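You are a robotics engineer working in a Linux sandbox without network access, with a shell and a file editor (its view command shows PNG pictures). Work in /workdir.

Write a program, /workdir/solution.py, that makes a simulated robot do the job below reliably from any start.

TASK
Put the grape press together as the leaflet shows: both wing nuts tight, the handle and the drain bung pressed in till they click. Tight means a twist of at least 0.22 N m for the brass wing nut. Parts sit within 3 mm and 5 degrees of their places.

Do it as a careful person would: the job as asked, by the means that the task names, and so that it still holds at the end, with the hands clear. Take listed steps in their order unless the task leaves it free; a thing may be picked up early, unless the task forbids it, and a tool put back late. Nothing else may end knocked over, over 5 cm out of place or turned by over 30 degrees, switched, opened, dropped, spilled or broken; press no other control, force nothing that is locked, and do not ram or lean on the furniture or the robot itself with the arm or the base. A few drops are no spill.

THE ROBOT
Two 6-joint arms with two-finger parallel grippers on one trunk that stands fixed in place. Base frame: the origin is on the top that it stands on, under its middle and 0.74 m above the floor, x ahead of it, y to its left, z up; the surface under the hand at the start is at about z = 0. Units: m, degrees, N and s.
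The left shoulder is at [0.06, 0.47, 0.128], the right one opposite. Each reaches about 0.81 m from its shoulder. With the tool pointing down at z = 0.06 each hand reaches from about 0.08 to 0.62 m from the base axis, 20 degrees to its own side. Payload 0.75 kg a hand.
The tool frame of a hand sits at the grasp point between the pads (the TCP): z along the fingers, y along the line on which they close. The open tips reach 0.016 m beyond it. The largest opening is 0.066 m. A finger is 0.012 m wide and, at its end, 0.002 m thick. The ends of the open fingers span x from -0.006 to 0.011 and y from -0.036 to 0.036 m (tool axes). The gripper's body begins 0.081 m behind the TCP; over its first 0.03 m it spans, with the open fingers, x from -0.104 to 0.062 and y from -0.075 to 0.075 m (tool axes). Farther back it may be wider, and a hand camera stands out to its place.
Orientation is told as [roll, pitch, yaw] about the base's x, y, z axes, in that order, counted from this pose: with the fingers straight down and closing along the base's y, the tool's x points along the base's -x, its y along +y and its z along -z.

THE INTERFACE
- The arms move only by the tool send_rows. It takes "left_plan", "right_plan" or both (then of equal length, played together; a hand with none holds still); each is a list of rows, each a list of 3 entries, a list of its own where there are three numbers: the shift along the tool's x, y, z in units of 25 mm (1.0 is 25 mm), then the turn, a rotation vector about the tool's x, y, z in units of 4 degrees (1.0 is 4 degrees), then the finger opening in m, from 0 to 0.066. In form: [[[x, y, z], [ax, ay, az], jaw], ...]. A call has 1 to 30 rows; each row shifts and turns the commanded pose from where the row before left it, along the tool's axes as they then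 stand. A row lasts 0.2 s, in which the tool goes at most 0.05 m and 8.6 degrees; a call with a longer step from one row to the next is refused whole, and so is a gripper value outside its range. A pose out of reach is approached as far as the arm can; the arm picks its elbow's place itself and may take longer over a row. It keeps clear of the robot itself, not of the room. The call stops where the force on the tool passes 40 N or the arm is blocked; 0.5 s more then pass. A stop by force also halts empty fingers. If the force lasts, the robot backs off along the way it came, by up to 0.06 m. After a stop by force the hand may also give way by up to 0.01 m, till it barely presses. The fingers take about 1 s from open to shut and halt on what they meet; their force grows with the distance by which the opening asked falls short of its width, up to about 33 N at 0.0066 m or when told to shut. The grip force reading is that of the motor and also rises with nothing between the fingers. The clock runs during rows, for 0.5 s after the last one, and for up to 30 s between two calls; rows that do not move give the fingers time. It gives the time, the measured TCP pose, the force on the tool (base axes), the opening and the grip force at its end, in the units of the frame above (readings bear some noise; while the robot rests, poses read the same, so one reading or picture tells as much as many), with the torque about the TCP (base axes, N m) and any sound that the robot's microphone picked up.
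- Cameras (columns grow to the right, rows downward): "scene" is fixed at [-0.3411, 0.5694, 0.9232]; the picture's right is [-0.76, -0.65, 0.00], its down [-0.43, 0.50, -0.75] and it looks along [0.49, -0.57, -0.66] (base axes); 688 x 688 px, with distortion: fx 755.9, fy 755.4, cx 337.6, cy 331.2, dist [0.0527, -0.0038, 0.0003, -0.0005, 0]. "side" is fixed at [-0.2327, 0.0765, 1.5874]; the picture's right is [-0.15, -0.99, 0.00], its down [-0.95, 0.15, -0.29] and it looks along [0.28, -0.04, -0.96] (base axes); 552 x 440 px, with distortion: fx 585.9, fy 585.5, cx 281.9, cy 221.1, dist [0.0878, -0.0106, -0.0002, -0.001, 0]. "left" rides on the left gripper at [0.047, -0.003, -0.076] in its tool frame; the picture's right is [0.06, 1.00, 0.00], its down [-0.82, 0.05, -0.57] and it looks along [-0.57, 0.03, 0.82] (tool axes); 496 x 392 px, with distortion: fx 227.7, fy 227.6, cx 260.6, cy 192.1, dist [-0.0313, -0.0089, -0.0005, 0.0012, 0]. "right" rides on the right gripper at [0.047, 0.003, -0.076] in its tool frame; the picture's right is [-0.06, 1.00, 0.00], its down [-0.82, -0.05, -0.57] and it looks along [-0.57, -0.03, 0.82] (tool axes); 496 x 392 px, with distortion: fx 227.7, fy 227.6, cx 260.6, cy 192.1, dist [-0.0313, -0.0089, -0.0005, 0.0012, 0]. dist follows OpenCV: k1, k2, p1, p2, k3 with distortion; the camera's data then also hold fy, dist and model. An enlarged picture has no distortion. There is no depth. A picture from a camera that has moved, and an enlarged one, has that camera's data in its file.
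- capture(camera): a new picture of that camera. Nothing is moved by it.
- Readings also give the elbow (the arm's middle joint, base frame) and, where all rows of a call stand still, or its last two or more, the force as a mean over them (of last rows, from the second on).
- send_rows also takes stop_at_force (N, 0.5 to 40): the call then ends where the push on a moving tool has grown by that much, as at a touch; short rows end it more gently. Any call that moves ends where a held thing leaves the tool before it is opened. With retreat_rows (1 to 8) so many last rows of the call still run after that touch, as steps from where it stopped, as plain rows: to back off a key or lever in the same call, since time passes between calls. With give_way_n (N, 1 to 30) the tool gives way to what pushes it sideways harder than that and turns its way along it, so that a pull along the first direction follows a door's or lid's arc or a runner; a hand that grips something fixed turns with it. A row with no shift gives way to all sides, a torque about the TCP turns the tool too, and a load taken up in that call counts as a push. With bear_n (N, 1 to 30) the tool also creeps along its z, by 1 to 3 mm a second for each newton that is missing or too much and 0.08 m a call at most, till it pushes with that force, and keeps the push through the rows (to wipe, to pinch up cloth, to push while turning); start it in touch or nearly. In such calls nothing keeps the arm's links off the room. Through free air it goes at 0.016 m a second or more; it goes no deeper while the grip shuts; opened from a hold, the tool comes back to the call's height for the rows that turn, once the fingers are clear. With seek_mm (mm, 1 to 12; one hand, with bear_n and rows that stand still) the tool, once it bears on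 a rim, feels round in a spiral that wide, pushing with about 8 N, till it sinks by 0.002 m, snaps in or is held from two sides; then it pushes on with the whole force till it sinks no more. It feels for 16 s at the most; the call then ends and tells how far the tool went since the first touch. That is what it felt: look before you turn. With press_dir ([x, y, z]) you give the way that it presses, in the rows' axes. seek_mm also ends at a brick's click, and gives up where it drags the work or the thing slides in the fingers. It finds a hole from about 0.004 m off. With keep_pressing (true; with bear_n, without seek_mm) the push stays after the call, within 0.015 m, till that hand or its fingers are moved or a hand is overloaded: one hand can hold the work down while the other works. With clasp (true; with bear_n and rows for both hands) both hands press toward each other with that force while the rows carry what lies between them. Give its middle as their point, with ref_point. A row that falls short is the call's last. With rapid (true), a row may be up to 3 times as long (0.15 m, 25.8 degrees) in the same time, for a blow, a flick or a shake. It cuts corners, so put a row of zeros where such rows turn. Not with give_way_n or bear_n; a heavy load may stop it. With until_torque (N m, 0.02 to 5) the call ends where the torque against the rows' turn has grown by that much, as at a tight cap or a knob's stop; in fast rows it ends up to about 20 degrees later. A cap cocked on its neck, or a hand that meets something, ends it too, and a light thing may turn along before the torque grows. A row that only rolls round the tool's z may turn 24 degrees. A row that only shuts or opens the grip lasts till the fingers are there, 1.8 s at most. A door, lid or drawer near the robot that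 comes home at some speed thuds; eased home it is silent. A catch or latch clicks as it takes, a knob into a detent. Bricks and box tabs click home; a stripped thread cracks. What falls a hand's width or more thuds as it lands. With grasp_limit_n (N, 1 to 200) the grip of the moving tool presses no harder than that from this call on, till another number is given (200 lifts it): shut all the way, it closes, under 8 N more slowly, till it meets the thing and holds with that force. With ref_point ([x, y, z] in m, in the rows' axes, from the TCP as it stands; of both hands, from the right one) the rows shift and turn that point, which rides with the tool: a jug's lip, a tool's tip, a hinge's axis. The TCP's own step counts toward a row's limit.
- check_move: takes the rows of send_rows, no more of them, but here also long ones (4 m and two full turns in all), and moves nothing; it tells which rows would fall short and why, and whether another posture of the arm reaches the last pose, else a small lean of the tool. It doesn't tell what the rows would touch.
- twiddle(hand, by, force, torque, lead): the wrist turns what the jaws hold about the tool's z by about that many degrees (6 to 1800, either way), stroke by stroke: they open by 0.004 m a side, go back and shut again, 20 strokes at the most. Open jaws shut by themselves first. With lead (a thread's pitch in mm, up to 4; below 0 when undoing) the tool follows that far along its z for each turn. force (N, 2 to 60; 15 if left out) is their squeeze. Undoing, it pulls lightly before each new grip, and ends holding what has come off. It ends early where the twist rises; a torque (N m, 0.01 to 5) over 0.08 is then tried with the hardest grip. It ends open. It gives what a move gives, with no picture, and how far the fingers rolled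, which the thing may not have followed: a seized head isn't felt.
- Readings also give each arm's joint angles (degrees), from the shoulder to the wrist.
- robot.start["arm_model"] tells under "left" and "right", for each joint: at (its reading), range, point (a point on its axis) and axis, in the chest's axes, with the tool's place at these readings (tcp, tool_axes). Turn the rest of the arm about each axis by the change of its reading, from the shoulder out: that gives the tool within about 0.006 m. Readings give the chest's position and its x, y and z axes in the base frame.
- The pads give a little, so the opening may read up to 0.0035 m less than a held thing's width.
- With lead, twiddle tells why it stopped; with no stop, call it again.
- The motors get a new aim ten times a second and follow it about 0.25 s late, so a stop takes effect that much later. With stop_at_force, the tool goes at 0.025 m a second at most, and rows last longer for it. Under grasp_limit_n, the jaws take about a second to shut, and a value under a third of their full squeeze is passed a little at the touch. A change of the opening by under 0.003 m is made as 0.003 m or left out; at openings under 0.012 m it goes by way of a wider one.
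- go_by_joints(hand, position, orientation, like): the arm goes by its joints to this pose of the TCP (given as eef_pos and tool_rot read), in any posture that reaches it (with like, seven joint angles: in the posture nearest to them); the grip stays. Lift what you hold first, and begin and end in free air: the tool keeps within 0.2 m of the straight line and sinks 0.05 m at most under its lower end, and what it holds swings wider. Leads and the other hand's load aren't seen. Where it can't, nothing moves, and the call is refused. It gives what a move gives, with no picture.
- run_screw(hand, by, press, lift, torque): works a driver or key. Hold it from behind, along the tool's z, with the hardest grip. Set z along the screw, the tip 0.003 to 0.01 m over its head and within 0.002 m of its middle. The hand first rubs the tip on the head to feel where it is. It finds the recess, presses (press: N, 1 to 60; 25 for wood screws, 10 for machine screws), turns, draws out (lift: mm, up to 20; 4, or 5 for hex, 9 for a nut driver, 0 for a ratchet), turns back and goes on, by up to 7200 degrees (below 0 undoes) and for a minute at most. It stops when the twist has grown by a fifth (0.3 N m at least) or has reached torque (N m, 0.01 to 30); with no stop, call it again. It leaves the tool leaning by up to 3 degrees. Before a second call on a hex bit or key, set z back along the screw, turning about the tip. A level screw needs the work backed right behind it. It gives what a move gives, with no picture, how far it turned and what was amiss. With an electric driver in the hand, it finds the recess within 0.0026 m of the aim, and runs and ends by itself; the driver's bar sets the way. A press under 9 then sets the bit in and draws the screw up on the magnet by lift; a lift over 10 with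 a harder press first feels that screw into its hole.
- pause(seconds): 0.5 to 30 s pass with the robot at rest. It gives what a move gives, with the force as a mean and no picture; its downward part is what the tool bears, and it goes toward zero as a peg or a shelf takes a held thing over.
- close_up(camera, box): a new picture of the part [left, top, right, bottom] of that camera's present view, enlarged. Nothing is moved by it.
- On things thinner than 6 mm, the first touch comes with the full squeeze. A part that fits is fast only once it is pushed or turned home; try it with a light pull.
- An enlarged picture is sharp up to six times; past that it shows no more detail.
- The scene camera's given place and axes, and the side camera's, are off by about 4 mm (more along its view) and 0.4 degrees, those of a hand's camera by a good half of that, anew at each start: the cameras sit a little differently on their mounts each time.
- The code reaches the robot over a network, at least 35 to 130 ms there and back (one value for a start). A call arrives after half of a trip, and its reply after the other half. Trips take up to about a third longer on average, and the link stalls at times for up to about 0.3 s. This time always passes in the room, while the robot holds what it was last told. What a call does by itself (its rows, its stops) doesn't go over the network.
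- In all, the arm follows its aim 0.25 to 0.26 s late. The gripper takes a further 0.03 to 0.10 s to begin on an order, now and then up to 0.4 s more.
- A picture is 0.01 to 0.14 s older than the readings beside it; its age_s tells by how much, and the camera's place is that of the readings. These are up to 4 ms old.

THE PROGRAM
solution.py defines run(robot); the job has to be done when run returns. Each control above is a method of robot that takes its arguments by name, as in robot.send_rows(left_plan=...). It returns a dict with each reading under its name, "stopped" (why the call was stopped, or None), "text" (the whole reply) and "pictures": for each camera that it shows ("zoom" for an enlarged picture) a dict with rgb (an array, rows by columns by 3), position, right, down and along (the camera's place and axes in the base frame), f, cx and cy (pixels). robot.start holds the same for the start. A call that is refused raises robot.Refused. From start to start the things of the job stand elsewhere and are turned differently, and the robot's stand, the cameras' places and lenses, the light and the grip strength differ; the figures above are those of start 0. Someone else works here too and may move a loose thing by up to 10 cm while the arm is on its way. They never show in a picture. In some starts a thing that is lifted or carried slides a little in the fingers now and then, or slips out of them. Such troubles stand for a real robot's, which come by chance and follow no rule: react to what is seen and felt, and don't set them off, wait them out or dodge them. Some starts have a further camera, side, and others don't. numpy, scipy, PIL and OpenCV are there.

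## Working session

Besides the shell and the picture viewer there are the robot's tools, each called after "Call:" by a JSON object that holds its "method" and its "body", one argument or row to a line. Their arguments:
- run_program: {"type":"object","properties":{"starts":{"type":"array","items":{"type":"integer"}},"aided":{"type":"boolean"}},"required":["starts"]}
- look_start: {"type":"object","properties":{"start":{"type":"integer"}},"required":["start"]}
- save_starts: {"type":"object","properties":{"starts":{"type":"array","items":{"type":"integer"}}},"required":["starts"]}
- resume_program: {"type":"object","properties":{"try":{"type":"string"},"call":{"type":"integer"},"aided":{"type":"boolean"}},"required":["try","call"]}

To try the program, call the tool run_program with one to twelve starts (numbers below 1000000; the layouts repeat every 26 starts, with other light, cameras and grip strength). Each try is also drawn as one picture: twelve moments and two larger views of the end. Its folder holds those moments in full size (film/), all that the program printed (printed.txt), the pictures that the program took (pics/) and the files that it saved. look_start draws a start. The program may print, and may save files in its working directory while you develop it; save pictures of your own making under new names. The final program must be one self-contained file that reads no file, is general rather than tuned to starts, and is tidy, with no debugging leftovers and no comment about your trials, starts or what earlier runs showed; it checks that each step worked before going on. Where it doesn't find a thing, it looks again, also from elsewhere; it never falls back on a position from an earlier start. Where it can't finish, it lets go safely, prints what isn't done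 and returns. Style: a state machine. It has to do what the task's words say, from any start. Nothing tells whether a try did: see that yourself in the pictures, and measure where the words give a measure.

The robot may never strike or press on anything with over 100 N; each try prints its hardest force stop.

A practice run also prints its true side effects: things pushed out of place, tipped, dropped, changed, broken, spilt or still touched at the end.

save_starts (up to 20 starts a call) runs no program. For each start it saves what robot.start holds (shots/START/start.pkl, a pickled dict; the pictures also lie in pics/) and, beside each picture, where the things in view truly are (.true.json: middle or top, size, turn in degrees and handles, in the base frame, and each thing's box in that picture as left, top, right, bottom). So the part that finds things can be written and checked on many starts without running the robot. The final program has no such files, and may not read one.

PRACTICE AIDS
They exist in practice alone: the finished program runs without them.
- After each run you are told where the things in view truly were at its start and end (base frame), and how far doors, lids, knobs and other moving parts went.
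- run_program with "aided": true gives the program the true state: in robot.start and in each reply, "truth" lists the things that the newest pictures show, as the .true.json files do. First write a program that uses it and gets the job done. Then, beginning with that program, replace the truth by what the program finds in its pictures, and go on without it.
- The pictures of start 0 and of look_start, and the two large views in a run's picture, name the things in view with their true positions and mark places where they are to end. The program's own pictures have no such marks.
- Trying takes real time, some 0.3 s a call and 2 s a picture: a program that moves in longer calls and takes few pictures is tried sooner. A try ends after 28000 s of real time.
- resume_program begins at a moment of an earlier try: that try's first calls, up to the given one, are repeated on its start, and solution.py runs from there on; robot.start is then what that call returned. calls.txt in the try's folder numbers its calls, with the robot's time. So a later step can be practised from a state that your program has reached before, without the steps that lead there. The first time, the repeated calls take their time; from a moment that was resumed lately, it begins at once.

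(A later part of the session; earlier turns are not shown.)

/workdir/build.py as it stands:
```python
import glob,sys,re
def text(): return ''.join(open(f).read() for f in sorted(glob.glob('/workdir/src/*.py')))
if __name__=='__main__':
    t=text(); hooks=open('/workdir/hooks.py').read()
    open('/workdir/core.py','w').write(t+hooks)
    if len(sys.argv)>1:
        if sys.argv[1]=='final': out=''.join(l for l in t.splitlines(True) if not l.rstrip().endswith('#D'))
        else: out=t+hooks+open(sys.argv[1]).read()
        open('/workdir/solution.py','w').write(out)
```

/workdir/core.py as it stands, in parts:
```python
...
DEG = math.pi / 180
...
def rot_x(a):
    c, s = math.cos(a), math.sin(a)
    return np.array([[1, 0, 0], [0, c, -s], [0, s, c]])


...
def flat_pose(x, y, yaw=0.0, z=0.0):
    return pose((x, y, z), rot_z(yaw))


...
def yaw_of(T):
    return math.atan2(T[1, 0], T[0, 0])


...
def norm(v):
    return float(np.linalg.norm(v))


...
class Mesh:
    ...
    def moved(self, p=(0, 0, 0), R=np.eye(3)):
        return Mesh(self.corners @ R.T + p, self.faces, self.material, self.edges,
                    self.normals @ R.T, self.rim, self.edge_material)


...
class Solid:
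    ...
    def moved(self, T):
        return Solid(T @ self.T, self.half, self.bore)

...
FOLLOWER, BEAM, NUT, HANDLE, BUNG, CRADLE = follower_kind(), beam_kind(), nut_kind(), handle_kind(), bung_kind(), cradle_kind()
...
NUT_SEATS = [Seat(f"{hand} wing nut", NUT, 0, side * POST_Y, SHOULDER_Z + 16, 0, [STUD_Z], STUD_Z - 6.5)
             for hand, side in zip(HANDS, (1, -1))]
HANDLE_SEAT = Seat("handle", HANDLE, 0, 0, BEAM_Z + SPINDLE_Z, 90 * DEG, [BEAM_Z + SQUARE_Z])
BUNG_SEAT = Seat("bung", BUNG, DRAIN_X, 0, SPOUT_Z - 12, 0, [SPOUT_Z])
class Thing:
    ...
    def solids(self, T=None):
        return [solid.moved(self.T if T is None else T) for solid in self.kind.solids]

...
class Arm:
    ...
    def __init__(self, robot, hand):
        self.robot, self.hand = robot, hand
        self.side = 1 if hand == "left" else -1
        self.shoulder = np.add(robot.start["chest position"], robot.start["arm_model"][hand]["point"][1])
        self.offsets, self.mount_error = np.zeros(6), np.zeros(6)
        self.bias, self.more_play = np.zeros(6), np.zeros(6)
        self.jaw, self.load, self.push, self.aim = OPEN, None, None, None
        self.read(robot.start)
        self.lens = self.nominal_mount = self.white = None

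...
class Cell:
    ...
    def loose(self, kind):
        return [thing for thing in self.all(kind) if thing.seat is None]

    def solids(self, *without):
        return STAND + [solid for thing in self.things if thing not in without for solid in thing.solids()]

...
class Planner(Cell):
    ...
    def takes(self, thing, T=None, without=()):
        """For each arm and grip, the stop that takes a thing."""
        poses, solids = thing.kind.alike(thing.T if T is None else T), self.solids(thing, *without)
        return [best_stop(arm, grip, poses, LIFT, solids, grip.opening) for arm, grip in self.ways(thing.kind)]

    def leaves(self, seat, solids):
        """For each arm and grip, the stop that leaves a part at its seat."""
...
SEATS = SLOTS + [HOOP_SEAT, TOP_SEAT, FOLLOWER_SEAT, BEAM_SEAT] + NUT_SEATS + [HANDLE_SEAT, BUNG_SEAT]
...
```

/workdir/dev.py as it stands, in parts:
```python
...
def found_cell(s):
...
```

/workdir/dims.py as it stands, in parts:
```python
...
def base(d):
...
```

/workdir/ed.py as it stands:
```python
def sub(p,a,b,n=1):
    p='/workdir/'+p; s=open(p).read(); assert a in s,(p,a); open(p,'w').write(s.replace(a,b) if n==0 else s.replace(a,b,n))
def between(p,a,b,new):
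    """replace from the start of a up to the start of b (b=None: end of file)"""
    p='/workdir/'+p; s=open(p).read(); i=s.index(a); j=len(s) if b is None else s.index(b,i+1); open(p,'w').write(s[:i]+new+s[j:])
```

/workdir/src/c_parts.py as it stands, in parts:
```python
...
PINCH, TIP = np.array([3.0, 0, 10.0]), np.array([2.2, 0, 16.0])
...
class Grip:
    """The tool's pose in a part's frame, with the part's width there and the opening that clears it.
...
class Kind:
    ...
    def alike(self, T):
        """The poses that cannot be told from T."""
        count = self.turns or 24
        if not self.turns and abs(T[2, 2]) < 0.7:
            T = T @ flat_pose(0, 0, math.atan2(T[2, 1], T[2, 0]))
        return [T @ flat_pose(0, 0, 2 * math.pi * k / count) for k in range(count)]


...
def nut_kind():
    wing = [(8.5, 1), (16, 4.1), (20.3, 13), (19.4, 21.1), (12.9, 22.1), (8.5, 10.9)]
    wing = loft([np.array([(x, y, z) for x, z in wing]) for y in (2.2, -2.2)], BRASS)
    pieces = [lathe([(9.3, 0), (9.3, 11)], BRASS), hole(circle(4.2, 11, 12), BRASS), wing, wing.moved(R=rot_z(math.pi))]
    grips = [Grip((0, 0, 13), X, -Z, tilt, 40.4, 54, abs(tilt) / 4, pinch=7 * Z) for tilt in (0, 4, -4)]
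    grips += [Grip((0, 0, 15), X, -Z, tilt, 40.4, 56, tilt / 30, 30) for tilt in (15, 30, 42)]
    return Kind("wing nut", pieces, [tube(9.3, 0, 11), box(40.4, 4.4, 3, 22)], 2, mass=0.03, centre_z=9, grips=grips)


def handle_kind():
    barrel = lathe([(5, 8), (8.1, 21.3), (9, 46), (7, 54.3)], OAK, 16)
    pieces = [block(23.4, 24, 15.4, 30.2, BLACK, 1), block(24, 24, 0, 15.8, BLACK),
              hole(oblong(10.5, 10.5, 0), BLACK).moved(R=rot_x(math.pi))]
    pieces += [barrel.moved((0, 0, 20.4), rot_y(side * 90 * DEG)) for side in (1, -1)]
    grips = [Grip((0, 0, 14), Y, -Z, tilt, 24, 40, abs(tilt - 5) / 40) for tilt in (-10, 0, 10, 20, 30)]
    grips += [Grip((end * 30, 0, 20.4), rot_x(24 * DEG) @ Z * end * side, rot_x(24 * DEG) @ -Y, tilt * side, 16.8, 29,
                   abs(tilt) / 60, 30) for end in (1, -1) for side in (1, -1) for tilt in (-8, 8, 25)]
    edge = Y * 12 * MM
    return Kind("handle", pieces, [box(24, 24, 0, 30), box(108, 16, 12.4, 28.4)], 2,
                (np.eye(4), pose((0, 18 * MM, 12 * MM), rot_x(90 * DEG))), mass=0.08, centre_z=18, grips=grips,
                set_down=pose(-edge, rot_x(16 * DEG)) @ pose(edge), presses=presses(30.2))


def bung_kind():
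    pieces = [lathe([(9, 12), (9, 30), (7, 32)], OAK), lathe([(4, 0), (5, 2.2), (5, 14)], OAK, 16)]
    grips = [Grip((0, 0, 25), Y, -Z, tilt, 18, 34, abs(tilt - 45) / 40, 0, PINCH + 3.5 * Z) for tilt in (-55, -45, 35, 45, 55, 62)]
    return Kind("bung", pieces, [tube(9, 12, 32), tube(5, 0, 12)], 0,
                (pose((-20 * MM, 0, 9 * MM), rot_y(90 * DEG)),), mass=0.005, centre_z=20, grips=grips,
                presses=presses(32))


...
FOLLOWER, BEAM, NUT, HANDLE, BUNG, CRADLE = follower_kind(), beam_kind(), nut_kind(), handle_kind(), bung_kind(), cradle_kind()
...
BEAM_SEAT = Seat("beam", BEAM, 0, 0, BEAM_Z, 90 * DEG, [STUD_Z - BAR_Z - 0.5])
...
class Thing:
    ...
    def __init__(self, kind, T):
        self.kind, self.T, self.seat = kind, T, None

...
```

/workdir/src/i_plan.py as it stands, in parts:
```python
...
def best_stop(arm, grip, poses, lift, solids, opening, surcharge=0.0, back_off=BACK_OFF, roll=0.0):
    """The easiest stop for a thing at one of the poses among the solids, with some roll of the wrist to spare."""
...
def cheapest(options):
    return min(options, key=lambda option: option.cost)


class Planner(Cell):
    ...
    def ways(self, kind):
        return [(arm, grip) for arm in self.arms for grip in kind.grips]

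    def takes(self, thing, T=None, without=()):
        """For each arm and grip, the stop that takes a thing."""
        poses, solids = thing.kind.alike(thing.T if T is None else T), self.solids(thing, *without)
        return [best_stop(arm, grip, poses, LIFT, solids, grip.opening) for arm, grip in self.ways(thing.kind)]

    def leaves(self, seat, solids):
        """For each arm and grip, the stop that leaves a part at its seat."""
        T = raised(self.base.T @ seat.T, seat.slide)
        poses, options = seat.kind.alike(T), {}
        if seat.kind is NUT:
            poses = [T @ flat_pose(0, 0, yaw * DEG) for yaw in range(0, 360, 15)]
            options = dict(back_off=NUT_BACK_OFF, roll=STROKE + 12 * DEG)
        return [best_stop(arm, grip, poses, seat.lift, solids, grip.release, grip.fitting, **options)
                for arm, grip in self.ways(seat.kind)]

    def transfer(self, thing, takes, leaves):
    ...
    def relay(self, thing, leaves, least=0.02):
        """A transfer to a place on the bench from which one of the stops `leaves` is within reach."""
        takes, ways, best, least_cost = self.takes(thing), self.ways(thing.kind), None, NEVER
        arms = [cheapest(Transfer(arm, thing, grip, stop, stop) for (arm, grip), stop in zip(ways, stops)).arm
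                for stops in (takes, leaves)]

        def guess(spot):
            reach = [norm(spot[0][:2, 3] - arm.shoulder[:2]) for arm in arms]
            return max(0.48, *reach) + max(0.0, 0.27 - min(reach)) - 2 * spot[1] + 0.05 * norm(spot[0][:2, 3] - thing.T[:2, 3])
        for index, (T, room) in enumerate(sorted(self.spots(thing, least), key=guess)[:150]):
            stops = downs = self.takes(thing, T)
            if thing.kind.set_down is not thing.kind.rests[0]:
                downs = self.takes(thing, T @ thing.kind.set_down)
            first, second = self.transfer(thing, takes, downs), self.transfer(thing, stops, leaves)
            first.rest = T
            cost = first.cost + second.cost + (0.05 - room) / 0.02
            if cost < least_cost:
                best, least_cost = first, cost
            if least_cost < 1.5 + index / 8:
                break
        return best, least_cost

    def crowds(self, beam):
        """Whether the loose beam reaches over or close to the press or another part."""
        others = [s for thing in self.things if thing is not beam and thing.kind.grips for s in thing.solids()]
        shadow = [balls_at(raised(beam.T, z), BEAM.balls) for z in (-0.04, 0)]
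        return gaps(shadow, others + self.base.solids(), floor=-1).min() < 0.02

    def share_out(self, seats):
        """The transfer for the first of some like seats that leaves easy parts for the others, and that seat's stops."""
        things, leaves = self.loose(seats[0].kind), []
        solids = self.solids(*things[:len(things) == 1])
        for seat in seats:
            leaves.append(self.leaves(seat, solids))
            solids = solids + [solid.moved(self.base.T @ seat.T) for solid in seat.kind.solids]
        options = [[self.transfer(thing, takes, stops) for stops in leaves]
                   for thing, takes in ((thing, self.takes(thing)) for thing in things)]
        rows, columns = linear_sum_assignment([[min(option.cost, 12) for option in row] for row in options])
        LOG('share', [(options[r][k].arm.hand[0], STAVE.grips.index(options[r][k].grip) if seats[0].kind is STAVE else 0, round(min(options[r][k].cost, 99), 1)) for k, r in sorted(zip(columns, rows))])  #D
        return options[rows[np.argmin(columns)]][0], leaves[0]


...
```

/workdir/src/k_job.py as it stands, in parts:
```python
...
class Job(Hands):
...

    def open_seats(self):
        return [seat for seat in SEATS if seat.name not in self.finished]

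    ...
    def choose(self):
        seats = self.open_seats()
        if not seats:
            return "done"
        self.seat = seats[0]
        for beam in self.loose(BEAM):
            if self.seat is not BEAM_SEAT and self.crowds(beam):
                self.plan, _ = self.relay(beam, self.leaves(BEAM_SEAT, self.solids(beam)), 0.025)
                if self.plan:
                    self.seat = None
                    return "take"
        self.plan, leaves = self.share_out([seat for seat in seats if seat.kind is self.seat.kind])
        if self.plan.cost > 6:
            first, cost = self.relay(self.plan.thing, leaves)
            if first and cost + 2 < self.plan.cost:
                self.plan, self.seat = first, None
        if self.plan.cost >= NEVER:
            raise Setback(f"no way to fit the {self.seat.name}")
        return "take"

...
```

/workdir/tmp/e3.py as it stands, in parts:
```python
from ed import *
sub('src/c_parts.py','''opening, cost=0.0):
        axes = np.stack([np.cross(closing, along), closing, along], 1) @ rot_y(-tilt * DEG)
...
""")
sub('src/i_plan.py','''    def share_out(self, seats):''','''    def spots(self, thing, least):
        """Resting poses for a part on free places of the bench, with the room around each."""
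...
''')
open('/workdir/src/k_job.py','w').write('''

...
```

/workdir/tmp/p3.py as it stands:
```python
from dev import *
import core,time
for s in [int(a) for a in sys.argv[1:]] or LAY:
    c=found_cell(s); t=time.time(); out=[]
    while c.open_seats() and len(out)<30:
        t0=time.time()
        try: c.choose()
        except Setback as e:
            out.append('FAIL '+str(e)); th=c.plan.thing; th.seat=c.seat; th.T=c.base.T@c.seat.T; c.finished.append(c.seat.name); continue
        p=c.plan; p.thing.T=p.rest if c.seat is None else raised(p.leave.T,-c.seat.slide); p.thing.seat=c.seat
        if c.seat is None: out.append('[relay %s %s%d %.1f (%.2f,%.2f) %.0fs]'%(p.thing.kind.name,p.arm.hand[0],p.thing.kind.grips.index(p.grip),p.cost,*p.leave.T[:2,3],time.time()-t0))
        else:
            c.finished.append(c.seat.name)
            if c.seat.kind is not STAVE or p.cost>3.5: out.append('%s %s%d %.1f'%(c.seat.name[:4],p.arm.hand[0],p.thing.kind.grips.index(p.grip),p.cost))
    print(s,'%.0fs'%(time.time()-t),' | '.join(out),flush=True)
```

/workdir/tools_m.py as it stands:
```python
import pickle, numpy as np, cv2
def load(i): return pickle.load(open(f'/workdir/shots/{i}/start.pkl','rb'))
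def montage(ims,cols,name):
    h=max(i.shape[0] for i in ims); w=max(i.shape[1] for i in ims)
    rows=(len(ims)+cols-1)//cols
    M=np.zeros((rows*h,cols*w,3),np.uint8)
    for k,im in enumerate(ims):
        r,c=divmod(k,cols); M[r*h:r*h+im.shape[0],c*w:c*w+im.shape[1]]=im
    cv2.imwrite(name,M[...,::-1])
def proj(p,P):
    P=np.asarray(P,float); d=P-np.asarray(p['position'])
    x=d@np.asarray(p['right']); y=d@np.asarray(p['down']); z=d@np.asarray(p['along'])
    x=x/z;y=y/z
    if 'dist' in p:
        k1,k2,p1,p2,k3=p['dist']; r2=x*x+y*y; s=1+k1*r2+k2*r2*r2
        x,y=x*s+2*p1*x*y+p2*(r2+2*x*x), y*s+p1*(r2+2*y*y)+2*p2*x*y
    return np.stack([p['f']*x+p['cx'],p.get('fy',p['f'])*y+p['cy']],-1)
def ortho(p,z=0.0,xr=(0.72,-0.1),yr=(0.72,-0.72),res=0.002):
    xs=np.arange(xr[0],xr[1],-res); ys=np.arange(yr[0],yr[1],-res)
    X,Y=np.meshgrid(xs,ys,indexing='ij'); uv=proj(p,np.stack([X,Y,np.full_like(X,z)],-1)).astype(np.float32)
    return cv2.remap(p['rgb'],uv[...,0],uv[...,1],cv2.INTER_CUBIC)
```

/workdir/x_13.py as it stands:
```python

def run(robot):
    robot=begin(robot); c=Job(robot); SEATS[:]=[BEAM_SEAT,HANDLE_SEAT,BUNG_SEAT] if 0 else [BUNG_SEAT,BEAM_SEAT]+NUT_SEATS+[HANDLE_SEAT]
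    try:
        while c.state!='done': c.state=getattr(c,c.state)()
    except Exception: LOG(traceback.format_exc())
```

```bash
cd /workdir && cat tmp/o1.txt | tail -2; cat > tmp/p4.py <<'EOF'
from dev import *
def full(s,upto):
    c=found_cell(s)
    for seat in SEATS[:SEATS.index(upto)]:
        th=c.loose(seat.kind)[0]; th.seat=seat; th.T=c.base.T@seat.T; c.finished.append(seat.name)
    return c
def cs(st): return ' '.join('%.1f'%x.cost if x.cost<900 else '-' for x in st)
if __name__=='__main__':
  c=full(2,NUT_SEATS[0]); print(c.base.T[:3,3])
  print('leaves',cs(c.leaves(NUT_SEATS[0],c.solids())))
  for th in c.loose(NUT): print(th.T[:3,3],cs(c.takes(th)))
  for s in (2,14):
    c=full(s,HANDLE_SEAT); th=c.loose(HANDLE)[0]
    print('handle',th.T[:3,3],cs(c.takes(th))); print('leaves',cs(c.leaves(HANDLE_SEAT,c.solids(th))))
    for yaw in range(0,360,45): print(yaw,cs(c.takes(th,flat_pose(.4,.3,yaw*DEG)@HANDLE.set_down)))
  for s in (5,19,22):
    c=full(s,BUNG_SEAT); th=c.loose(BUNG)[0]
    print('bung',th.T[:3,3],yaw_of(th.T)/DEG,cs(c.takes(th))); print('leaves',cs(c.leaves(BUNG_SEAT,c.solids(th))))
    print([(t.kind.name,t.T[:2,3]) for t in c.things if norm(t.T[:2,3]-th.T[:2,3])<.2])
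EOF
./py tmp/p4.py
```

```text
5 158s eare l2 3.7 | top  r3 1.6 | foll r2 0.2 | [relay beam l2 0.1 (0.40,0.06) 1s] | beam r10 0.7 | left r1 2.5 | righ r0 0.2 | FAIL no way to fit the handle | FAIL no way to fit the bung
6 107s [relay stave l2 0.1 (0.22,0.00) 2s] | [relay stave l1 0.3 (0.10,-0.03) 2s] | eare r3 2.9 | top  r0 1.6 | foll r2 0.3 | [relay beam l2 0.1 (0.34,0.03) 1s] | beam r9 0.5 | [relay wing nut r4 1.9 (0.37,-0.33) 2s] | left r0 0.1 | righ r0 0.1 | FAIL no way to fit the handle | bung r3 0.9
[ 0.29 -0.1  -0.  ]
leaves - 3.2 3.0 30.1 30.0 30.0 3.8 1.5 1.4 30.0 30.0 30.0
[ 0.18 -0.25 -0.  ] - - - - - - 0.0 0.0 0.0 0.0 0.6 1.0
[ 0.22 -0.19 -0.  ] - - - - - - - - - - - -
handle [0.44 0.3  0.01] - - - - - - - - - - - - - - - - - - - - - - - - - - - - - - - - - -
leaves - - - - 5.1 - - 30.1 - - 30.6 - - - - - - 0.4 0.4 0.5 0.7 0.9 30.3 31.9 31.5 30.1 32.4 30.0 30.1 30.1 30.3 30.5 30.1 30.3
0 0.0 0.0 0.0 0.0 0.1 0.1 0.0 0.0 0.1 0.0 0.0 0.5 - - 1.0 - - - - - - - - - - - - - - - - - - -
45 0.0 0.0 0.0 0.0 0.1 0.6 0.4 0.1 0.6 0.4 0.1 - - - - - - - - - - - - - - - - - - - - - - -
90 0.0 0.0 0.0 0.0 0.1 - 3.9 1.2 - 3.5 1.2 - - - - - - - - - - - - - - - - - - - - - - -
135 0.0 0.0 0.0 0.0 0.1 - - - - - - - 0.0 0.0 - 0.0 0.0 - - - - - - - - - - - - - - - - -
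180 0.0 0.0 0.0 0.4 3.1 1.5 - - 2.2 - - 0.0 0.0 - 0.0 0.0 - - - - - - - - - - - - - - - - - -
225 0.0 0.5 0.0 0.0 0.1 4.0 1.5 3.2 4.0 1.5 - 1.6 - - 1.7 - - - - - - - - - - - - - - - - - - -
270 - - - - - 0.4 - - 0.5 - - 2.7 0.3 0.0 2.6 0.3 0.0 - - - - - - - - - - - - - - - - -
315 - - - 4.4 4.4 0.0 0.0 4.0 0.0 0.0 4.7 0.0 0.0 0.0 0.0 0.0 0.0 - - - - - - - - - - - - - - - - -
handle [0.22 0.43 0.01] - - - - - - - - - - - - - - - - - - - - - - - - - - - - - - - - - -
leaves 1.6 - 2.2 0.7 0.9 - 30.1 30.2 - 30.7 30.2 - - 31.2 - - 30.7 2.2 - 3.0 0.7 0.9 - - 32.4 - - 31.6 - 30.1 30.2 - 30.7 30.3
0 0.0 0.0 0.0 0.0 0.1 0.1 0.0 0.0 0.1 0.0 0.0 2.7 - - 3.2 - - - - - - - - - - - - - - - - - - -
45 0.0 0.0 0.0 0.0 0.1 - - 0.1 - - 0.1 - 1.6 0.8 - 1.6 0.8 - - - - - - - - - - - - - - - - -
90 0.0 0.0 0.0 0.0 0.1 0.5 - - 0.5 - - 0.3 0.3 0.1 0.2 0.3 - - - - - - - - - - - - - - - - - -
135 0.0 0.0 0.0 0.0 0.1 0.0 0.1 0.5 0.0 0.1 1.3 0.0 - 0.0 0.0 - 0.0 - - - - - - - - - - - - - - - - -
180 0.0 0.0 0.0 0.6 3.1 0.0 - - 0.0 - - 0.0 0.0 - 0.0 0.0 - - - - - - - - - - - - - - - - - -
225 0.0 0.0 0.0 0.0 0.1 3.8 1.4 0.1 3.8 1.4 0.0 1.5 - - 1.7 - - - - - - - - - - - - - - - - - - -
270 0.0 0.0 0.0 0.0 0.1 0.4 - - 0.5 - - 2.6 0.3 0.0 2.5 0.3 0.0 - - - - - - - - - - - - - - - - -
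315 0.0 0.0 0.0 0.1 2.6 0.0 0.0 3.9 0.0 0.0 4.6 0.0 0.0 - 0.0 0.0 0.0 - - - - - - - - - - - - - - - - -
bung [ 0.21 -0.55  0.01] -6.170310947102971 - - - - - - - - - - - -
leaves 3.4 1.0 0.1 0.6 1.0 - 0.6 0.5 0.1 0.2 0.3 0.4
[('block', array([ 0.21, -0.49])), ('bung', array([ 0.21, -0.55]))]
bung [ 0.24 -0.34  0.01] 55.22977164676376 - - - - - - - - - - - -
leaves 0.6 0.5 0.1 0.2 0.3 0.4 1.2 0.9 0.1 0.6 0.9 0.5
[('block', array([ 0.21, -0.29])), ('bung', array([ 0.24, -0.34]))]
bung [ 0.15 -0.15  0.01] -127.68198555046968 - - - - - - - - - - - -
leaves 0.6 0.5 0.1 0.2 0.3 0.4 1.3 1.0 0.1 0.6 1.0 0.5
[('rack', array([ 0.26, -0.16])), ('block', array([ 0.21, -0.28])), ('bung', array([ 0.15, -0.15]))]
```

```bash
cd /workdir && cat > tmp/e.py <<'EOF'
from ed import *
p='src/c_parts.py'
sub(p,"""rot_x(24 * DEG) @ Z * end * side, rot_x(24 * DEG) @ -Y, tilt * side, 16.8, 29,
                   abs(tilt) / 60, 30) for end in (1, -1) for side in (1, -1) for tilt in (-8, 8, 25)]""",
"""rot_x(roll * DEG) @ Z * end * side, rot_x(roll * DEG) @ -Y, tilt * side, 16.8, 26,
                   abs(tilt) / 60, 30, PINCH + 2.5 * Z)
              for end in (1, -1) for side in (1, -1) for roll, tilt in ((20, 0), (18, 12), (0, 0), (0, 25))]""")
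sub(p,"rot_x(16 * DEG)","rot_x(18 * DEG)")
sub(p,"""for tilt in (-55, -45, 35, 45, 55, 62)]
""","""for tilt in (-55, -45, 35, 45, 55, 62)]
    grips += [Grip((0, 0, 22), Y, -Z, tilt, 18, 32, 0.3, 30, PINCH + 2 * Z) for tilt in (-90, 90, 115)]
""")
sub(p,"""for tilt in (15, 30, 42)]
""","""for tilt in (15, 30)]
    grips += [Grip((0, 0, 7.5), Y, -Z, tilt, 18.6, 30, 0.5, 30, PINCH + 3.5 * Z) for tilt in (0, 20)]
""")
p='src/i_plan.py'
sub(p,'''    def takes(self, thing, T=None, without=()):
        """For each arm and grip, the stop that takes a thing."""
        poses, solids = thing.kind.alike(thing.T if T is None else T), self.solids(thing, *without)
''','''    def parts_to_come(self, kind):
        """The solids of the parts that will be in the press by the time that a kind of part is wanted."""
        filled = [thing.seat for thing in self.things]
        seats = itertools.takewhile(lambda seat: seat.kind is not kind, SEATS)
        return [solid.moved(self.base.T @ seat.T) for seat in seats if seat not in filled for solid in seat.kind.solids]

    def takes(self, thing, T=None, solids=None):
        """For each arm and grip, the stop that takes a thing."""
        poses = thing.kind.alike(thing.T if T is None else T)
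        solids = self.solids(thing) if solids is None else solids
''')
sub(p,"""            stops = downs = self.takes(thing, T)
""","""            stops = downs = self.takes(thing, T, solids)
""")
sub(p,"self.takes(thing, T @ thing.kind.set_down)","self.takes(thing, T @ thing.kind.set_down, solids)")
sub(p,"""
        def guess(spot):""","""        solids = self.solids(thing) + self.parts_to_come(thing.kind)

        def guess(spot):""")
sub(p,"    def share_out(",'''    def will_be_shut_in(self, thing):
        """Whether a loose part lies so close to the press that it will be hard to take once the press has grown."""
        coming = self.parts_to_come(thing.kind)
        if thing.checked is thing.T or not coming or norm(thing.T[:2, 3] - self.base.T[:2, 3]) > 0.2 + thing.kind.radius:
            return False
        fixed = self.solids(*[other for other in self.things if other.kind.grips and not other.seat])
        now, later = (cheapest(self.takes(thing, solids=solids)).cost for solids in (fixed, fixed + coming))
        if later < max(2.5, now + 1):
            thing.checked = thing.T
        return thing.checked is not thing.T

    def share_out(''')
sub('src/c_parts.py',"self.kind, self.T, self.seat = kind, T, None","self.kind, self.T, self.seat, self.checked = kind, T, None, None")
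p='src/k_job.py'
between(p,"        for beam in self.loose(BEAM):","        self.plan, leaves = self.share_out",'''        for seat in seats:
            for thing in self.loose(seat.kind) if seat.kind is not self.seat.kind else ():
                if self.crowds(thing) if seat is BEAM_SEAT else self.will_be_shut_in(thing):
                    self.plan, _ = self.relay(thing, self.leaves(seat, self.solids(thing)), 0.025)
                    if self.plan:
                        self.seat = None
                        return "take"
''')
sub(p,'''    def open_seats''','''    def open_seats''')
EOF
./py tmp/e.py; python3 build.py x_13.py;  (./py tmp/p3.py 2 3 5 6 7 9 > tmp/o1.txt 2>&1 &) ; timeout 570 ./py tmp/p3.py 12 14 16 19 22 23; sleep 45; cat tmp/o1.txt
```

```text
12 38s [relay beam l7 0.2 (0.10,0.03) 2s] | stav l5 5.2 | eare l2 3.8 | top  r0 1.6 | foll r2 0.2 | beam r7 0.2 | [relay wing nut r5 3.5 (0.10,-0.12) 3s] | left r2 2.5 | righ r0 0.1 | [relay handle l9 0.7 (0.13,-0.00) 9s] | hand r1 0.6 | bung r3 0.7
14 37s [relay beam l6 0.5 (0.49,0.33) 2s] | eare l3 2.5 | top  r4 1.7 | foll r2 0.8 | beam l11 1.0 | [relay wing nut r6 0.9 (0.10,-0.06) 2s] | left l0 0.1 | righ r0 0.2 | [relay handle l18 0.4 (0.28,0.30) 6s] | hand l3 1.3 | bung r5 0.9
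16 30s eare l3 2.4 | top  l2 2.1 | [relay follower r2 0.2 (0.13,-0.03) 2s] | foll l2 0.1 | beam l8 0.3 | [relay wing nut r0 0.4 (0.13,0.00) 1s] | left l0 0.1 | righ r2 4.0 | [relay handle l9 0.6 (0.43,0.54) 3s] | hand l1 0.7 | bung r5 1.5
19 33s eare l0 2.5 | top  r2 2.3 | [relay follower r4 0.7 (0.10,0.15) 3s] | foll l2 0.1 | beam l7 0.3 | [relay wing nut r3 0.9 (0.13,0.00) 1s] | left l0 0.1 | righ r1 4.3 | [relay handle l9 0.1 (0.46,0.54) 2s] | hand l1 0.7 | [relay bung r6 0.7 (0.12,0.01) 6s] | bung r5 1.1
22 26s [relay beam l2 0.1 (0.49,0.54) 1s] | stav r4 5.3 | eare l0 2.5 | top  r2 2.3 | [relay follower r2 0.2 (0.13,-0.03) 1s] | foll l2 0.1 | beam l8 0.3 | [relay wing nut r0 0.5 (0.13,0.00) 1s] | left l0 0.1 | righ r2 4.6 | [relay handle l5 0.1 (0.46,0.42) 2s] | hand l1 0.7 | [relay bung r6 0.4 (0.12,0.01) 7s] | bung r5 1.0
23 20s stav r4 5.8 | eare l3 2.5 | top  r2 2.4 | [relay follower r4 0.7 (0.10,0.15) 2s] | foll l2 0.1 | beam l7 0.3 | [relay wing nut r0 0.9 (0.13,0.00) 1s] | left l0 0.1 | righ r2 5.3 | [relay handle l9 0.7 (0.43,0.54) 2s] | hand l1 0.7 | bung r5 1.0
2 42s [relay wing nut r6 0.7 (0.10,-0.09) 3s] | eare l2 3.7 | top  r4 1.7 | foll r2 0.2 | [relay beam l2 0.2 (0.37,0.12) 2s] | beam r11 1.1 | left r2 2.5 | righ r0 0.1 | [relay handle l18 0.8 (0.10,0.06) 13s] | hand r2 0.7 | bung r3 0.7
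3 45s [relay beam r2 0.2 (0.37,-0.51) 2s] | eare l2 3.7 | top  r3 1.6 | foll r2 0.2 | beam r7 0.3 | left r2 2.7 | righ r0 0.1 | [relay handle l17 0.4 (0.28,0.09) 20s] | hand r4 3.1 | bung r3 0.7
5 56s eare l2 3.7 | top  r3 1.6 | foll r2 0.2 | [relay beam l2 0.1 (0.40,0.06) 1s] | beam r10 0.7 | left r1 2.5 | righ r0 0.2 | [relay handle l9 1.0 (0.46,0.03) 25s] | hand r4 2.3 | [relay bung r8 1.6 (0.32,-0.53) 5s] | bung r3 0.9
6 26s [relay stave l2 0.1 (0.22,0.00) 2s] | [relay stave l1 0.3 (0.10,-0.03) 2s] | eare r3 2.9 | top  r0 1.6 | foll r2 0.3 | [relay beam l2 0.1 (0.34,0.03) 1s] | beam r9 0.5 | [relay wing nut r4 1.9 (0.37,-0.33) 1s] | left r0 0.1 | righ r0 0.1 | [relay handle l17 0.4 (0.28,0.03) 5s] | hand r2 0.7 | bung r3 0.9
7 25s eare l3 3.2 | top  r3 1.6 | foll r2 0.2 | [relay beam l7 0.2 (0.13,0.03) 1s] | beam r8 0.3 | [relay wing nut r0 0.5 (0.13,0.00) 1s] | left l0 0.6 | righ r0 0.2 | [relay handle l6 0.4 (0.13,0.03) 7s] | hand r2 0.7 | bung r3 0.8
9 19s [relay beam l2 0.0 (0.49,0.51) 1s] | stav r4 4.8 | eare l0 2.5 | top  r2 2.4 | [relay follower r2 0.2 (0.10,-0.12) 1s] | foll l3 1.1 | beam l8 0.3 | [relay wing nut r6 0.9 (0.13,0.00) 1s] | left l0 0.1 | righ r2 4.4 | [relay handle l9 0.7 (0.43,0.54) 2s] | hand l1 0.7 | bung r5 3.2
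```

```bash
cd /workdir && ./py - <<'EOF'
from ed import *
sub('src/i_plan.py',"""        return [best_stop(arm, grip, poses, seat.lift, solids, grip.release, grip.fitting, **options)
                for arm, grip in self.ways(seat.kind)]
""","""        stops = [best_stop(arm, grip, poses, seat.lift, solids, grip.release, grip.fitting, **options)
                 for arm, grip in self.ways(seat.kind)]
        for stop in stops if seat.kind is NUT else ():
            stop.cost *= 2.5
        return stops
""")
EOF
python3 build.py x_13.py
```

```text
(no output)
```

Call:
{"method": "run_program", "body": {
  "starts": [2,9,14]
}}

```text
start 2: the program ran to its end; ended at 215 s after 105 calls; force stops 1, the hardest at 42 N; side effects: none; picture: runs/031_start2/film.png
truly, at the start (base frame, m): oak stave middle [0.171, 0.124, 0.066], turned -59.0 degrees; oak stave middle [0.216, 0.151, 0.066], turned -59.0 degrees; oak stave middle [0.194, 0.084, 0.066], turned -59.0 degrees; oak stave middle [0.239, 0.111, 0.066], turned -59.0 degrees; oak stave middle [0.218, 0.045, 0.066], turned -59.0 degrees; oak stave middle [0.263, 0.072, 0.066], turned -59.0 degrees; oak stave middle [0.221, -0.333, 0.066], turned -90.0 degrees; oak stave middle [0.273, -0.334, 0.066], turned -90.0 degrees; oak stave middle [0.221, -0.379, 0.066], turned -90.0 degrees; oak stave middle [0.273, -0.38, 0.066], turned -90.0 degrees; oak stave middle [0.221, -0.425, 0.066], turned -90.0 degrees; oak stave middle [0.273, -0.426, 0.066], turned -90.0 degrees; black eared hoop middle [0.397, 0.106, 0.008], turned -90.0 degrees; tinned top hoop middle [0.402, -0.251, 0.01], turned 6.0 degrees; press follower middle [0.396, -0.452, 0.042], turned 98.0 degrees; red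 press beam middle [0.529, 0.338, 0.044], turned -65.0 degrees
truly, at the end (base frame, m): oak stave middle [0.171, 0.124, 0.066], turned -59.0 degrees; oak stave middle [0.216, 0.151, 0.066], turned -59.0 degrees; oak stave middle [0.194, 0.084, 0.066], turned -59.0 degrees; oak stave middle [0.239, 0.111, 0.066], turned -59.0 degrees; oak stave middle [0.218, 0.045, 0.066], turned -59.0 degrees; oak stave middle [0.263, 0.072, 0.066], turned -59.0 degrees; oak stave middle [0.221, -0.333, 0.066], turned -90.0 degrees; oak stave middle [0.273, -0.334, 0.066], turned -90.0 degrees; oak stave middle [0.221, -0.379, 0.066], turned -90.0 degrees; oak stave middle [0.273, -0.38, 0.066], turned -90.0 degrees; oak stave middle [0.221, -0.425, 0.066], turned -90.0 degrees; oak stave middle [0.273, -0.426, 0.066], turned -90.0 degrees; black eared hoop middle [0.397, 0.106, 0.008], turned -90.0 degrees; tinned top hoop middle [0.402, -0.251, 0.01], turned 6.0 degrees; press follower middle [0.396, -0.452, 0.042], turned 98.0 degrees; red press beam middle [0.529, 0.338, 0.044], turned -65.0 degrees

start 9: the program ran to its end; ended at 199 s after 91 calls; force stops 0; side effects: none; picture: runs/031_start9/film.png
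truly, at the start (base frame, m): oak stave middle [0.211, 0.38, 0.066], turned -128.0 degrees; oak stave middle [0.252, 0.348, 0.066], turned -128.0 degrees; oak stave middle [0.183, 0.344, 0.066], turned -128.0 degrees; oak stave middle [0.224, 0.312, 0.066], turned -128.0 degrees; oak stave middle [0.154, 0.308, 0.066], turned -128.0 degrees; oak stave middle [0.195, 0.276, 0.066], turned -128.0 degrees; oak stave middle [0.231, -0.091, 0.066], turned -85.0 degrees; oak stave middle [0.283, -0.087, 0.066], turned -85.0 degrees; oak stave middle [0.235, -0.137, 0.066], turned -85.0 degrees; oak stave middle [0.287, -0.133, 0.066], turned -85.0 degrees; oak stave middle [0.239, -0.183, 0.066], turned -85.0 degrees; oak stave middle [0.291, -0.179, 0.066], turned -85.0 degrees; black eared hoop middle [0.398, 0.295, 0.008], turned 84.0 degrees; tinned top hoop middle [0.432, -0.198, 0.01], turned 178.0 degrees; press follower middle [0.483, -0.352, 0.042], turned -107.0 degrees; red press beam middle [0.396, 0.468, 0.044], turned -89.0 degrees
truly, at the end (base frame, m): oak stave middle [0.211, 0.38, 0.066], turned -128.0 degrees; oak stave middle [0.252, 0.348, 0.066], turned -128.0 degrees; oak stave middle [0.183, 0.344, 0.066], turned -128.0 degrees; oak stave middle [0.224, 0.312, 0.066], turned -128.0 degrees; oak stave middle [0.154, 0.308, 0.066], turned -128.0 degrees; oak stave middle [0.195, 0.276, 0.066], turned -128.0 degrees; oak stave middle [0.231, -0.091, 0.066], turned -85.0 degrees; oak stave middle [0.283, -0.087, 0.066], turned -85.0 degrees; oak stave middle [0.235, -0.137, 0.066], turned -85.0 degrees; oak stave middle [0.287, -0.133, 0.066], turned -85.0 degrees; oak stave middle [0.239, -0.183, 0.066], turned -85.0 degrees; oak stave middle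 [0.291, -0.179, 0.066], turned -85.0 degrees; black eared hoop middle [0.398, 0.295, 0.008], turned 84.0 degrees; tinned top hoop middle [0.432, -0.198, 0.01], turned 178.0 degrees; press follower middle [0.483, -0.352, 0.042], turned -107.0 degrees; red press beam middle [0.464, 0.506, 0.044], turned -45.0 degrees

start 14: the program ran to its end; ended at 252 s after 124 calls; force stops 1, the hardest at 42 N; side effects: none; picture: runs/031_start14/film.png
truly, at the start (base frame, m): oak stave middle [0.125, 0.185, 0.066], turned -114.0 degrees; oak stave middle [0.172, 0.164, 0.066], turned -114.0 degrees; oak stave middle [0.106, 0.143, 0.066], turned -114.0 degrees; oak stave middle [0.153, 0.122, 0.066], turned -114.0 degrees; oak stave middle [0.087, 0.101, 0.066], turned -114.0 degrees; oak stave middle [0.134, 0.08, 0.066], turned -114.0 degrees; oak stave middle [0.21, -0.172, 0.066], turned -110.0 degrees; oak stave middle [0.259, -0.19, 0.066], turned -110.0 degrees; oak stave middle [0.194, -0.215, 0.066], turned -110.0 degrees; oak stave middle [0.243, -0.233, 0.066], turned -110.0 degrees; oak stave middle [0.178, -0.259, 0.066], turned -110.0 degrees; oak stave middle [0.227, -0.276, 0.066], turned -110.0 degrees; black eared hoop middle [0.395, 0.215, 0.008], turned -90.0 degrees; tinned top hoop middle [0.434, -0.188, 0.01], turned -1.0 degrees; press follower middle [0.407, -0.439, 0.042], turned 76.0 degrees; red press beam middle [0.355, 0.115, 0.044], turned -74.0 degrees
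truly, at the end (base frame, m): oak stave middle [0.125, 0.185, 0.066], turned -114.0 degrees; oak stave middle [0.172, 0.164, 0.066], turned -114.0 degrees; oak stave middle [0.106, 0.143, 0.066], turned -114.0 degrees; oak stave middle [0.153, 0.122, 0.066], turned -114.0 degrees; oak stave middle [0.087, 0.101, 0.066], turned -114.0 degrees; oak stave middle [0.134, 0.08, 0.066], turned -114.0 degrees; oak stave middle [0.21, -0.172, 0.066], turned -110.0 degrees; oak stave middle [0.259, -0.19, 0.066], turned -110.0 degrees; oak stave middle [0.194, -0.215, 0.066], turned -110.0 degrees; oak stave middle [0.243, -0.233, 0.066], turned -110.0 degrees; oak stave middle [0.178, -0.259, 0.066], turned -110.0 degrees; oak stave middle [0.227, -0.276, 0.066], turned -110.0 degrees; black eared hoop middle [0.395, 0.215, 0.008], turned -90.0 degrees; tinned top hoop middle [0.434, -0.188, 0.01], turned -1.0 degrees; press follower middle [0.407, -0.439, 0.042], turned 76.0 degrees; red press beam middle [0.498, 0.326, 0.044], turned -45.0 degrees
```

```bash
cd /workdir; for s in 2 9 14; do echo "--- $s"; ./lg 031_start$s 170 | grep -v -e found -e share | tail -32; done
```

```text
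--- 2
68 144 == bung right grip 3 0.63 [ 0.19 -0.1   0.01]
70 158 refit bung [-1.5 -2.3 0.2|0.0 0.4 -0.5] 0.82 306
72 162 at [0.7 -0.1 -0.2|0.1 -0.1 -0.2] q [-21.31  31.4   99.41 -15.26  92.21 -16.41]
75 166 shut [-0.5 0.2 1.0|0.1 0.1 -0.1] 16.40 33.50
79 178 hold bung [0.4 0.6 0.7|-0.2 -0.6 0.0] 0.72 253 w 16.40
81 180 base [0.0 1.8 0.4|0.1 0.0 0.0] 0.89 131
82 181 over [-0.1 -0.4 15.1|-0.0 -0.1 -0.0]
83 183 gate [-0.5 -1.3 -3.4|-0.2 0.3 -0.0]
84 183 hold bung [-0.3 0.0 0.3|-0.0 -0.8 -0.1] 0.68 222 w 16.40
85 185 down [-1.0 -1.2 4.9|-0.1 0.6 -0.1]
89 190 refit bung [1.0 1.0 0.2|-0.0 -0.3 -0.2] 0.84 328
89 190 left at [0.1 1.5 5.5|-0.2 0.3 -0.3]
89 190 press right 2 0.00 [ 71.11  14.16 103.97   0.25  62.11 -19.11]
91 197 refit bung [0.0 -0.3 0.6|-0.4 0.1 -1.7] 0.73 376
97 206 3 [ 0.55  0.2  -0.85] [-0.2 -0.7  7.9] []
98 207 6 [ 0.55  0.11 -0.85] [-0.8 -2.4 12.9] []
99 208 9 [ 0.54  0.11 -0.94] [ 0.8  1.9 16.3] []
100 210 12 [ 0.91  0.04 -1.26] [ 2.7  9.1 19.8] []
101 211 15 [ 0.74  0.11 -3.35] [ 3.2  7.  20.9] []
102 212 !! send_rows None ['heard: snap'] 
102 212 18 [ 0.27 -0.13 -4.64] [ 0.4  2.6 23. ] ['heard: snap']
103 213 21 [ 0.27 -0.13 -4.64] [-0.2  2.7 30.5] []
104 214 24 [ 0.18 -0.04 -4.64] [-0.4 -3.7 34.9] []
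105 215 !! send_rows stopped in row 2 (right hand): the force on the tool passed its limit at 42 N (the readings are from after the stop); the commanded pose is now the m
105 215 Traceback (most recent call last):
<run_path>.Stopped: stopped in row 2 (right hand): the force on the tool passed its limit at 42 N (the readings are from after the stop); the commanded pose is now the me

--- 9
69 147 == relay beam left grip 2 0.05 [0.46 0.51 0.  ]
71 161 refit beam [-1.3 3.9 -2.3|0.2 0.5 -0.2] 0.70 579
73 165 at [-0.3 0.2 -0.2|-0.1 0.1 -0.3] q [  -5.55    5.23  118.56   11.63   58.33 -101.69]
74 166 shut [-0.3 0.2 -0.1|-0.1 0.0 -0.3] 33.60 33.00
76 168 hold beam [-1.6 -1.7 -0.2|0.8 0.4 -0.1] 0.75 700 w 33.60
78 171 hold beam [-0.1 -0.1 -0.1|0.1 -0.0 -0.1] 0.76 700 w 33.60
80 176 down 2.36
83 180 == bung right grip 5 3.83 [0.19 0.1  0.01]
86 190 refit bung [2.6 -1.0 -0.8|-0.1 -0.1 0.5] 0.58 293
88 194 at [-0.8 -17.8 29.7|-0.3 0.3 0.8] q [ 48.69 -30.   159.81  35.99  37.17 104.25]
91 199 shut [-11.0 -27.1 26.1|-1.7 1.3 2.6] 0.00 25.60
91 199 Traceback (most recent call last):
<run_path>.Setback: the fingers missed the bung

--- 14
76 165 hold beam [0.7 0.8 0.1|-0.2 -0.2 -0.1] 0.63 343 w 9.60
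78 168 hold beam [-0.4 0.0 -0.1|-0.0 -0.4 -0.1] 0.68 348 w 9.60
80 173 down 3.52
83 177 == bung right grip 5 0.94 [0.18 0.   0.01]
86 187 refit bung [1.4 -0.6 -1.0|0.3 0.1 -3.9] 0.70 298
87 189 at [-1.5 0.4 0.1|-0.1 0.0 0.0] q [ 85.43  -3.51 145.53  50.09  26.63  90.14]
89 192 shut [1.1 0.7 -0.1|0.3 -0.1 -0.2] 16.40 30.80
93 202 hold bung [0.5 -0.0 0.5|-0.1 -0.1 0.0] 0.79 224 w 16.40
95 204 base [1.1 1.2 -1.2|0.2 0.4 0.1] 0.58 454
98 209 over [0.6 -0.8 14.9|-0.0 -0.1 -0.1]
99 210 gate [0.3 -0.5 -2.1|-0.0 -0.1 0.1]
100 210 hold bung [-0.0 0.0 0.0|0.0 0.1 0.0] 0.76 191 w 16.40
101 213 more [1.0 0.8 -4.1|0.1 -0.3 0.3]
102 214 down [1.6 1.7 6.8|1.1 -0.6 0.3]
106 220 refit bung [-2.0 -2.6 0.5|-4.6 2.5 0.0] 0.80 298
106 220 left at [0.7 0.2 6.9|-3.5 1.9 0.3]
106 220 press left 2 0.00 [-73.6   27.37  82.79  -3.05  67.03 -43.14]
109 232 refit bung [-0.4 -0.5 0.7|-1.0 0.0 -1.1] 0.75 387
115 241 3 [ 0.55  0.26 -0.86] [-4.3 15.3  3.2] []
116 242 6 [ 0.67  0.09 -1.62] [-4.3 15.1  6.9] []
117 244 9 [ 0.44 -0.35 -3.32] [-2.8  7.1  9.7] []
118 245 12 [ 0.45 -0.36 -3.29] [-1.4  5.3 11.8] []
119 246 15 [ 0.47 -0.35 -3.38] [ 1.  -3.2 21. ] []
120 247 18 [ 0.4   0.08 -3.94] [  4.3 -12.9  28.8] []
121 249 21 [ 0.41  0.1  -4.12] [  3.6 -14.5  32.4] []
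122 250 !! send_rows None ['heard: snap'] 
122 250 24 [ 0.17  0.21 -6.84] [-0.5  0.  30. ] ['heard: snap']
123 251 27 [-0.02  0.12 -6.93] [-0.4  2.4 37.8] []
124 252 !! send_rows stopped in row 3 (left hand): the force on the tool passed its limit at 42 N (the readings are from after the stop); the commanded pose is now the me
124 252 Traceback (most recent call last):
<run_path>.Stopped: stopped in row 3 (left hand): the force on the tool passed its limit at 42 N (the readings are from after the stop); the commanded pose is now the mea
```

```bash
cd /workdir; ./py - <<'EOF'
from dev import *
st=pickle.load(open('shots/0/start.pkl','rb'))
print(st['arm_model']['right']); print(st['text'][-1500:])
c=found_cell(9); th=c.loose(BUNG)[0]; print(th.T[:3,3],yaw_of(th.T)/DEG)
for (a,g),s in zip(c.ways(BUNG),c.takes(th)):
    if s.cost<900: print(a.hand,BUNG.grips.index(g),'%.1f'%s.cost,s.at/DEG,s.back/DEG)
EOF
```

```text
{'at': [28.23, -14.5, 0.0, 91.6, 0.2, 103.43, 28.12], 'range': [[-175.0, 175.0], [-104.0, 70.0], [0.0, 0.0], [2.0, 178.0], [-175.0, 175.0], [-105.0, 126.0], [-175.0, 175.0]], 'point': [[0.06, -0.47, -0.048], [0.06, -0.47, 0.0], [0.06, -0.47, 0.0], [0.0446, -0.4783, 0.3054], [0.2164, -0.386, 0.35], [0.3023, -0.3399, 0.3723], [0.3013, -0.3401, 0.2676]], 'axis': [[0.0, 0.0, 1.0], [-0.4729, 0.8811, 0.0], [0.0, 0.0, 0.0], [-0.4729, 0.8811, 0.0], [0.8589, 0.461, 0.2232], [-0.4736, 0.8807, 0.0034], [-0.0098, -0.0015, -1.0]], 'slides': [False, False, False, False, False, False, False], 'tcp': [0.3004, -0.3402, 0.1726], 'tool_axes': [[-1.0, -0.0018, 0.009], [-0.0018, 1.0, -0.0014], [-0.009, -0.0015, -1.0]]}
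t: 0.0
left_eef_pos: [0.3001, 0.4703, 0.3261]
left_tool_rot: [0.0, 0.4, -0.1]
left_force: [0.2, 0.7, -0.8]
left_ft_torque: [-0.01, -0.03, 0.03]
left_width: 0.0661
left_finger_force: 0.1
left_joint angles: [-0.1, -19.3, 0.0, 90.9, 0.0, 108.9, -0.3]
left_elbow: [0.017, 0.47, 0.4313]
right_eef_pos: [0.3005, -0.3402, 0.3009]
right_tool_rot: [-0.1, 0.5, 0.1]
right_force: [0.3, -0.1, 0.3]
right_ft_torque: [-0.03, -0.02, -0.01]
right_width: 0.0661
right_finger_force: 0.0
right_joint angles: [28.2, -14.5, 0.0, 91.6, 0.2, 103.4, 28.1]
right_elbow: [0.0449, -0.4782, 0.433]
chest position: [-0.0, 0.0, 0.128]
chest axes: [[1.0, -0.0002, 0.0], [0.0002, 1.0, 0.0], [0.0, 0.0, 1.0]]
[ 0.13 -0.23  0.01] -151.72562893916813
right 0 3.3 [  49.58  -18.89  163.87   70.15   26.7  -109.75] [ 41.28 -32.53 163.01  48.9   39.   -91.98]
right 5 2.1 [ 54.61 -19.34 160.87  48.72  24.93  95.16] [ 49.03 -31.78 159.4   34.51  38.02 107.11]
right 6 0.0 [ 72.77  -6.84 141.86  -0.    44.99 -24.28] [ 72.77 -13.04 138.24  -0.    54.8  -24.28]
right 7 0.0 [ 72.15  -7.8  142.91  -0.    44.89 155.11] [ 72.15 -14.1  139.24  -0.    54.86 155.11]
right 8 2.0 [ 79.07   8.48 126.94  -8.05  68.68 166.56] [ 79.98   6.08 121.16  -7.32  76.89 166.12]
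```

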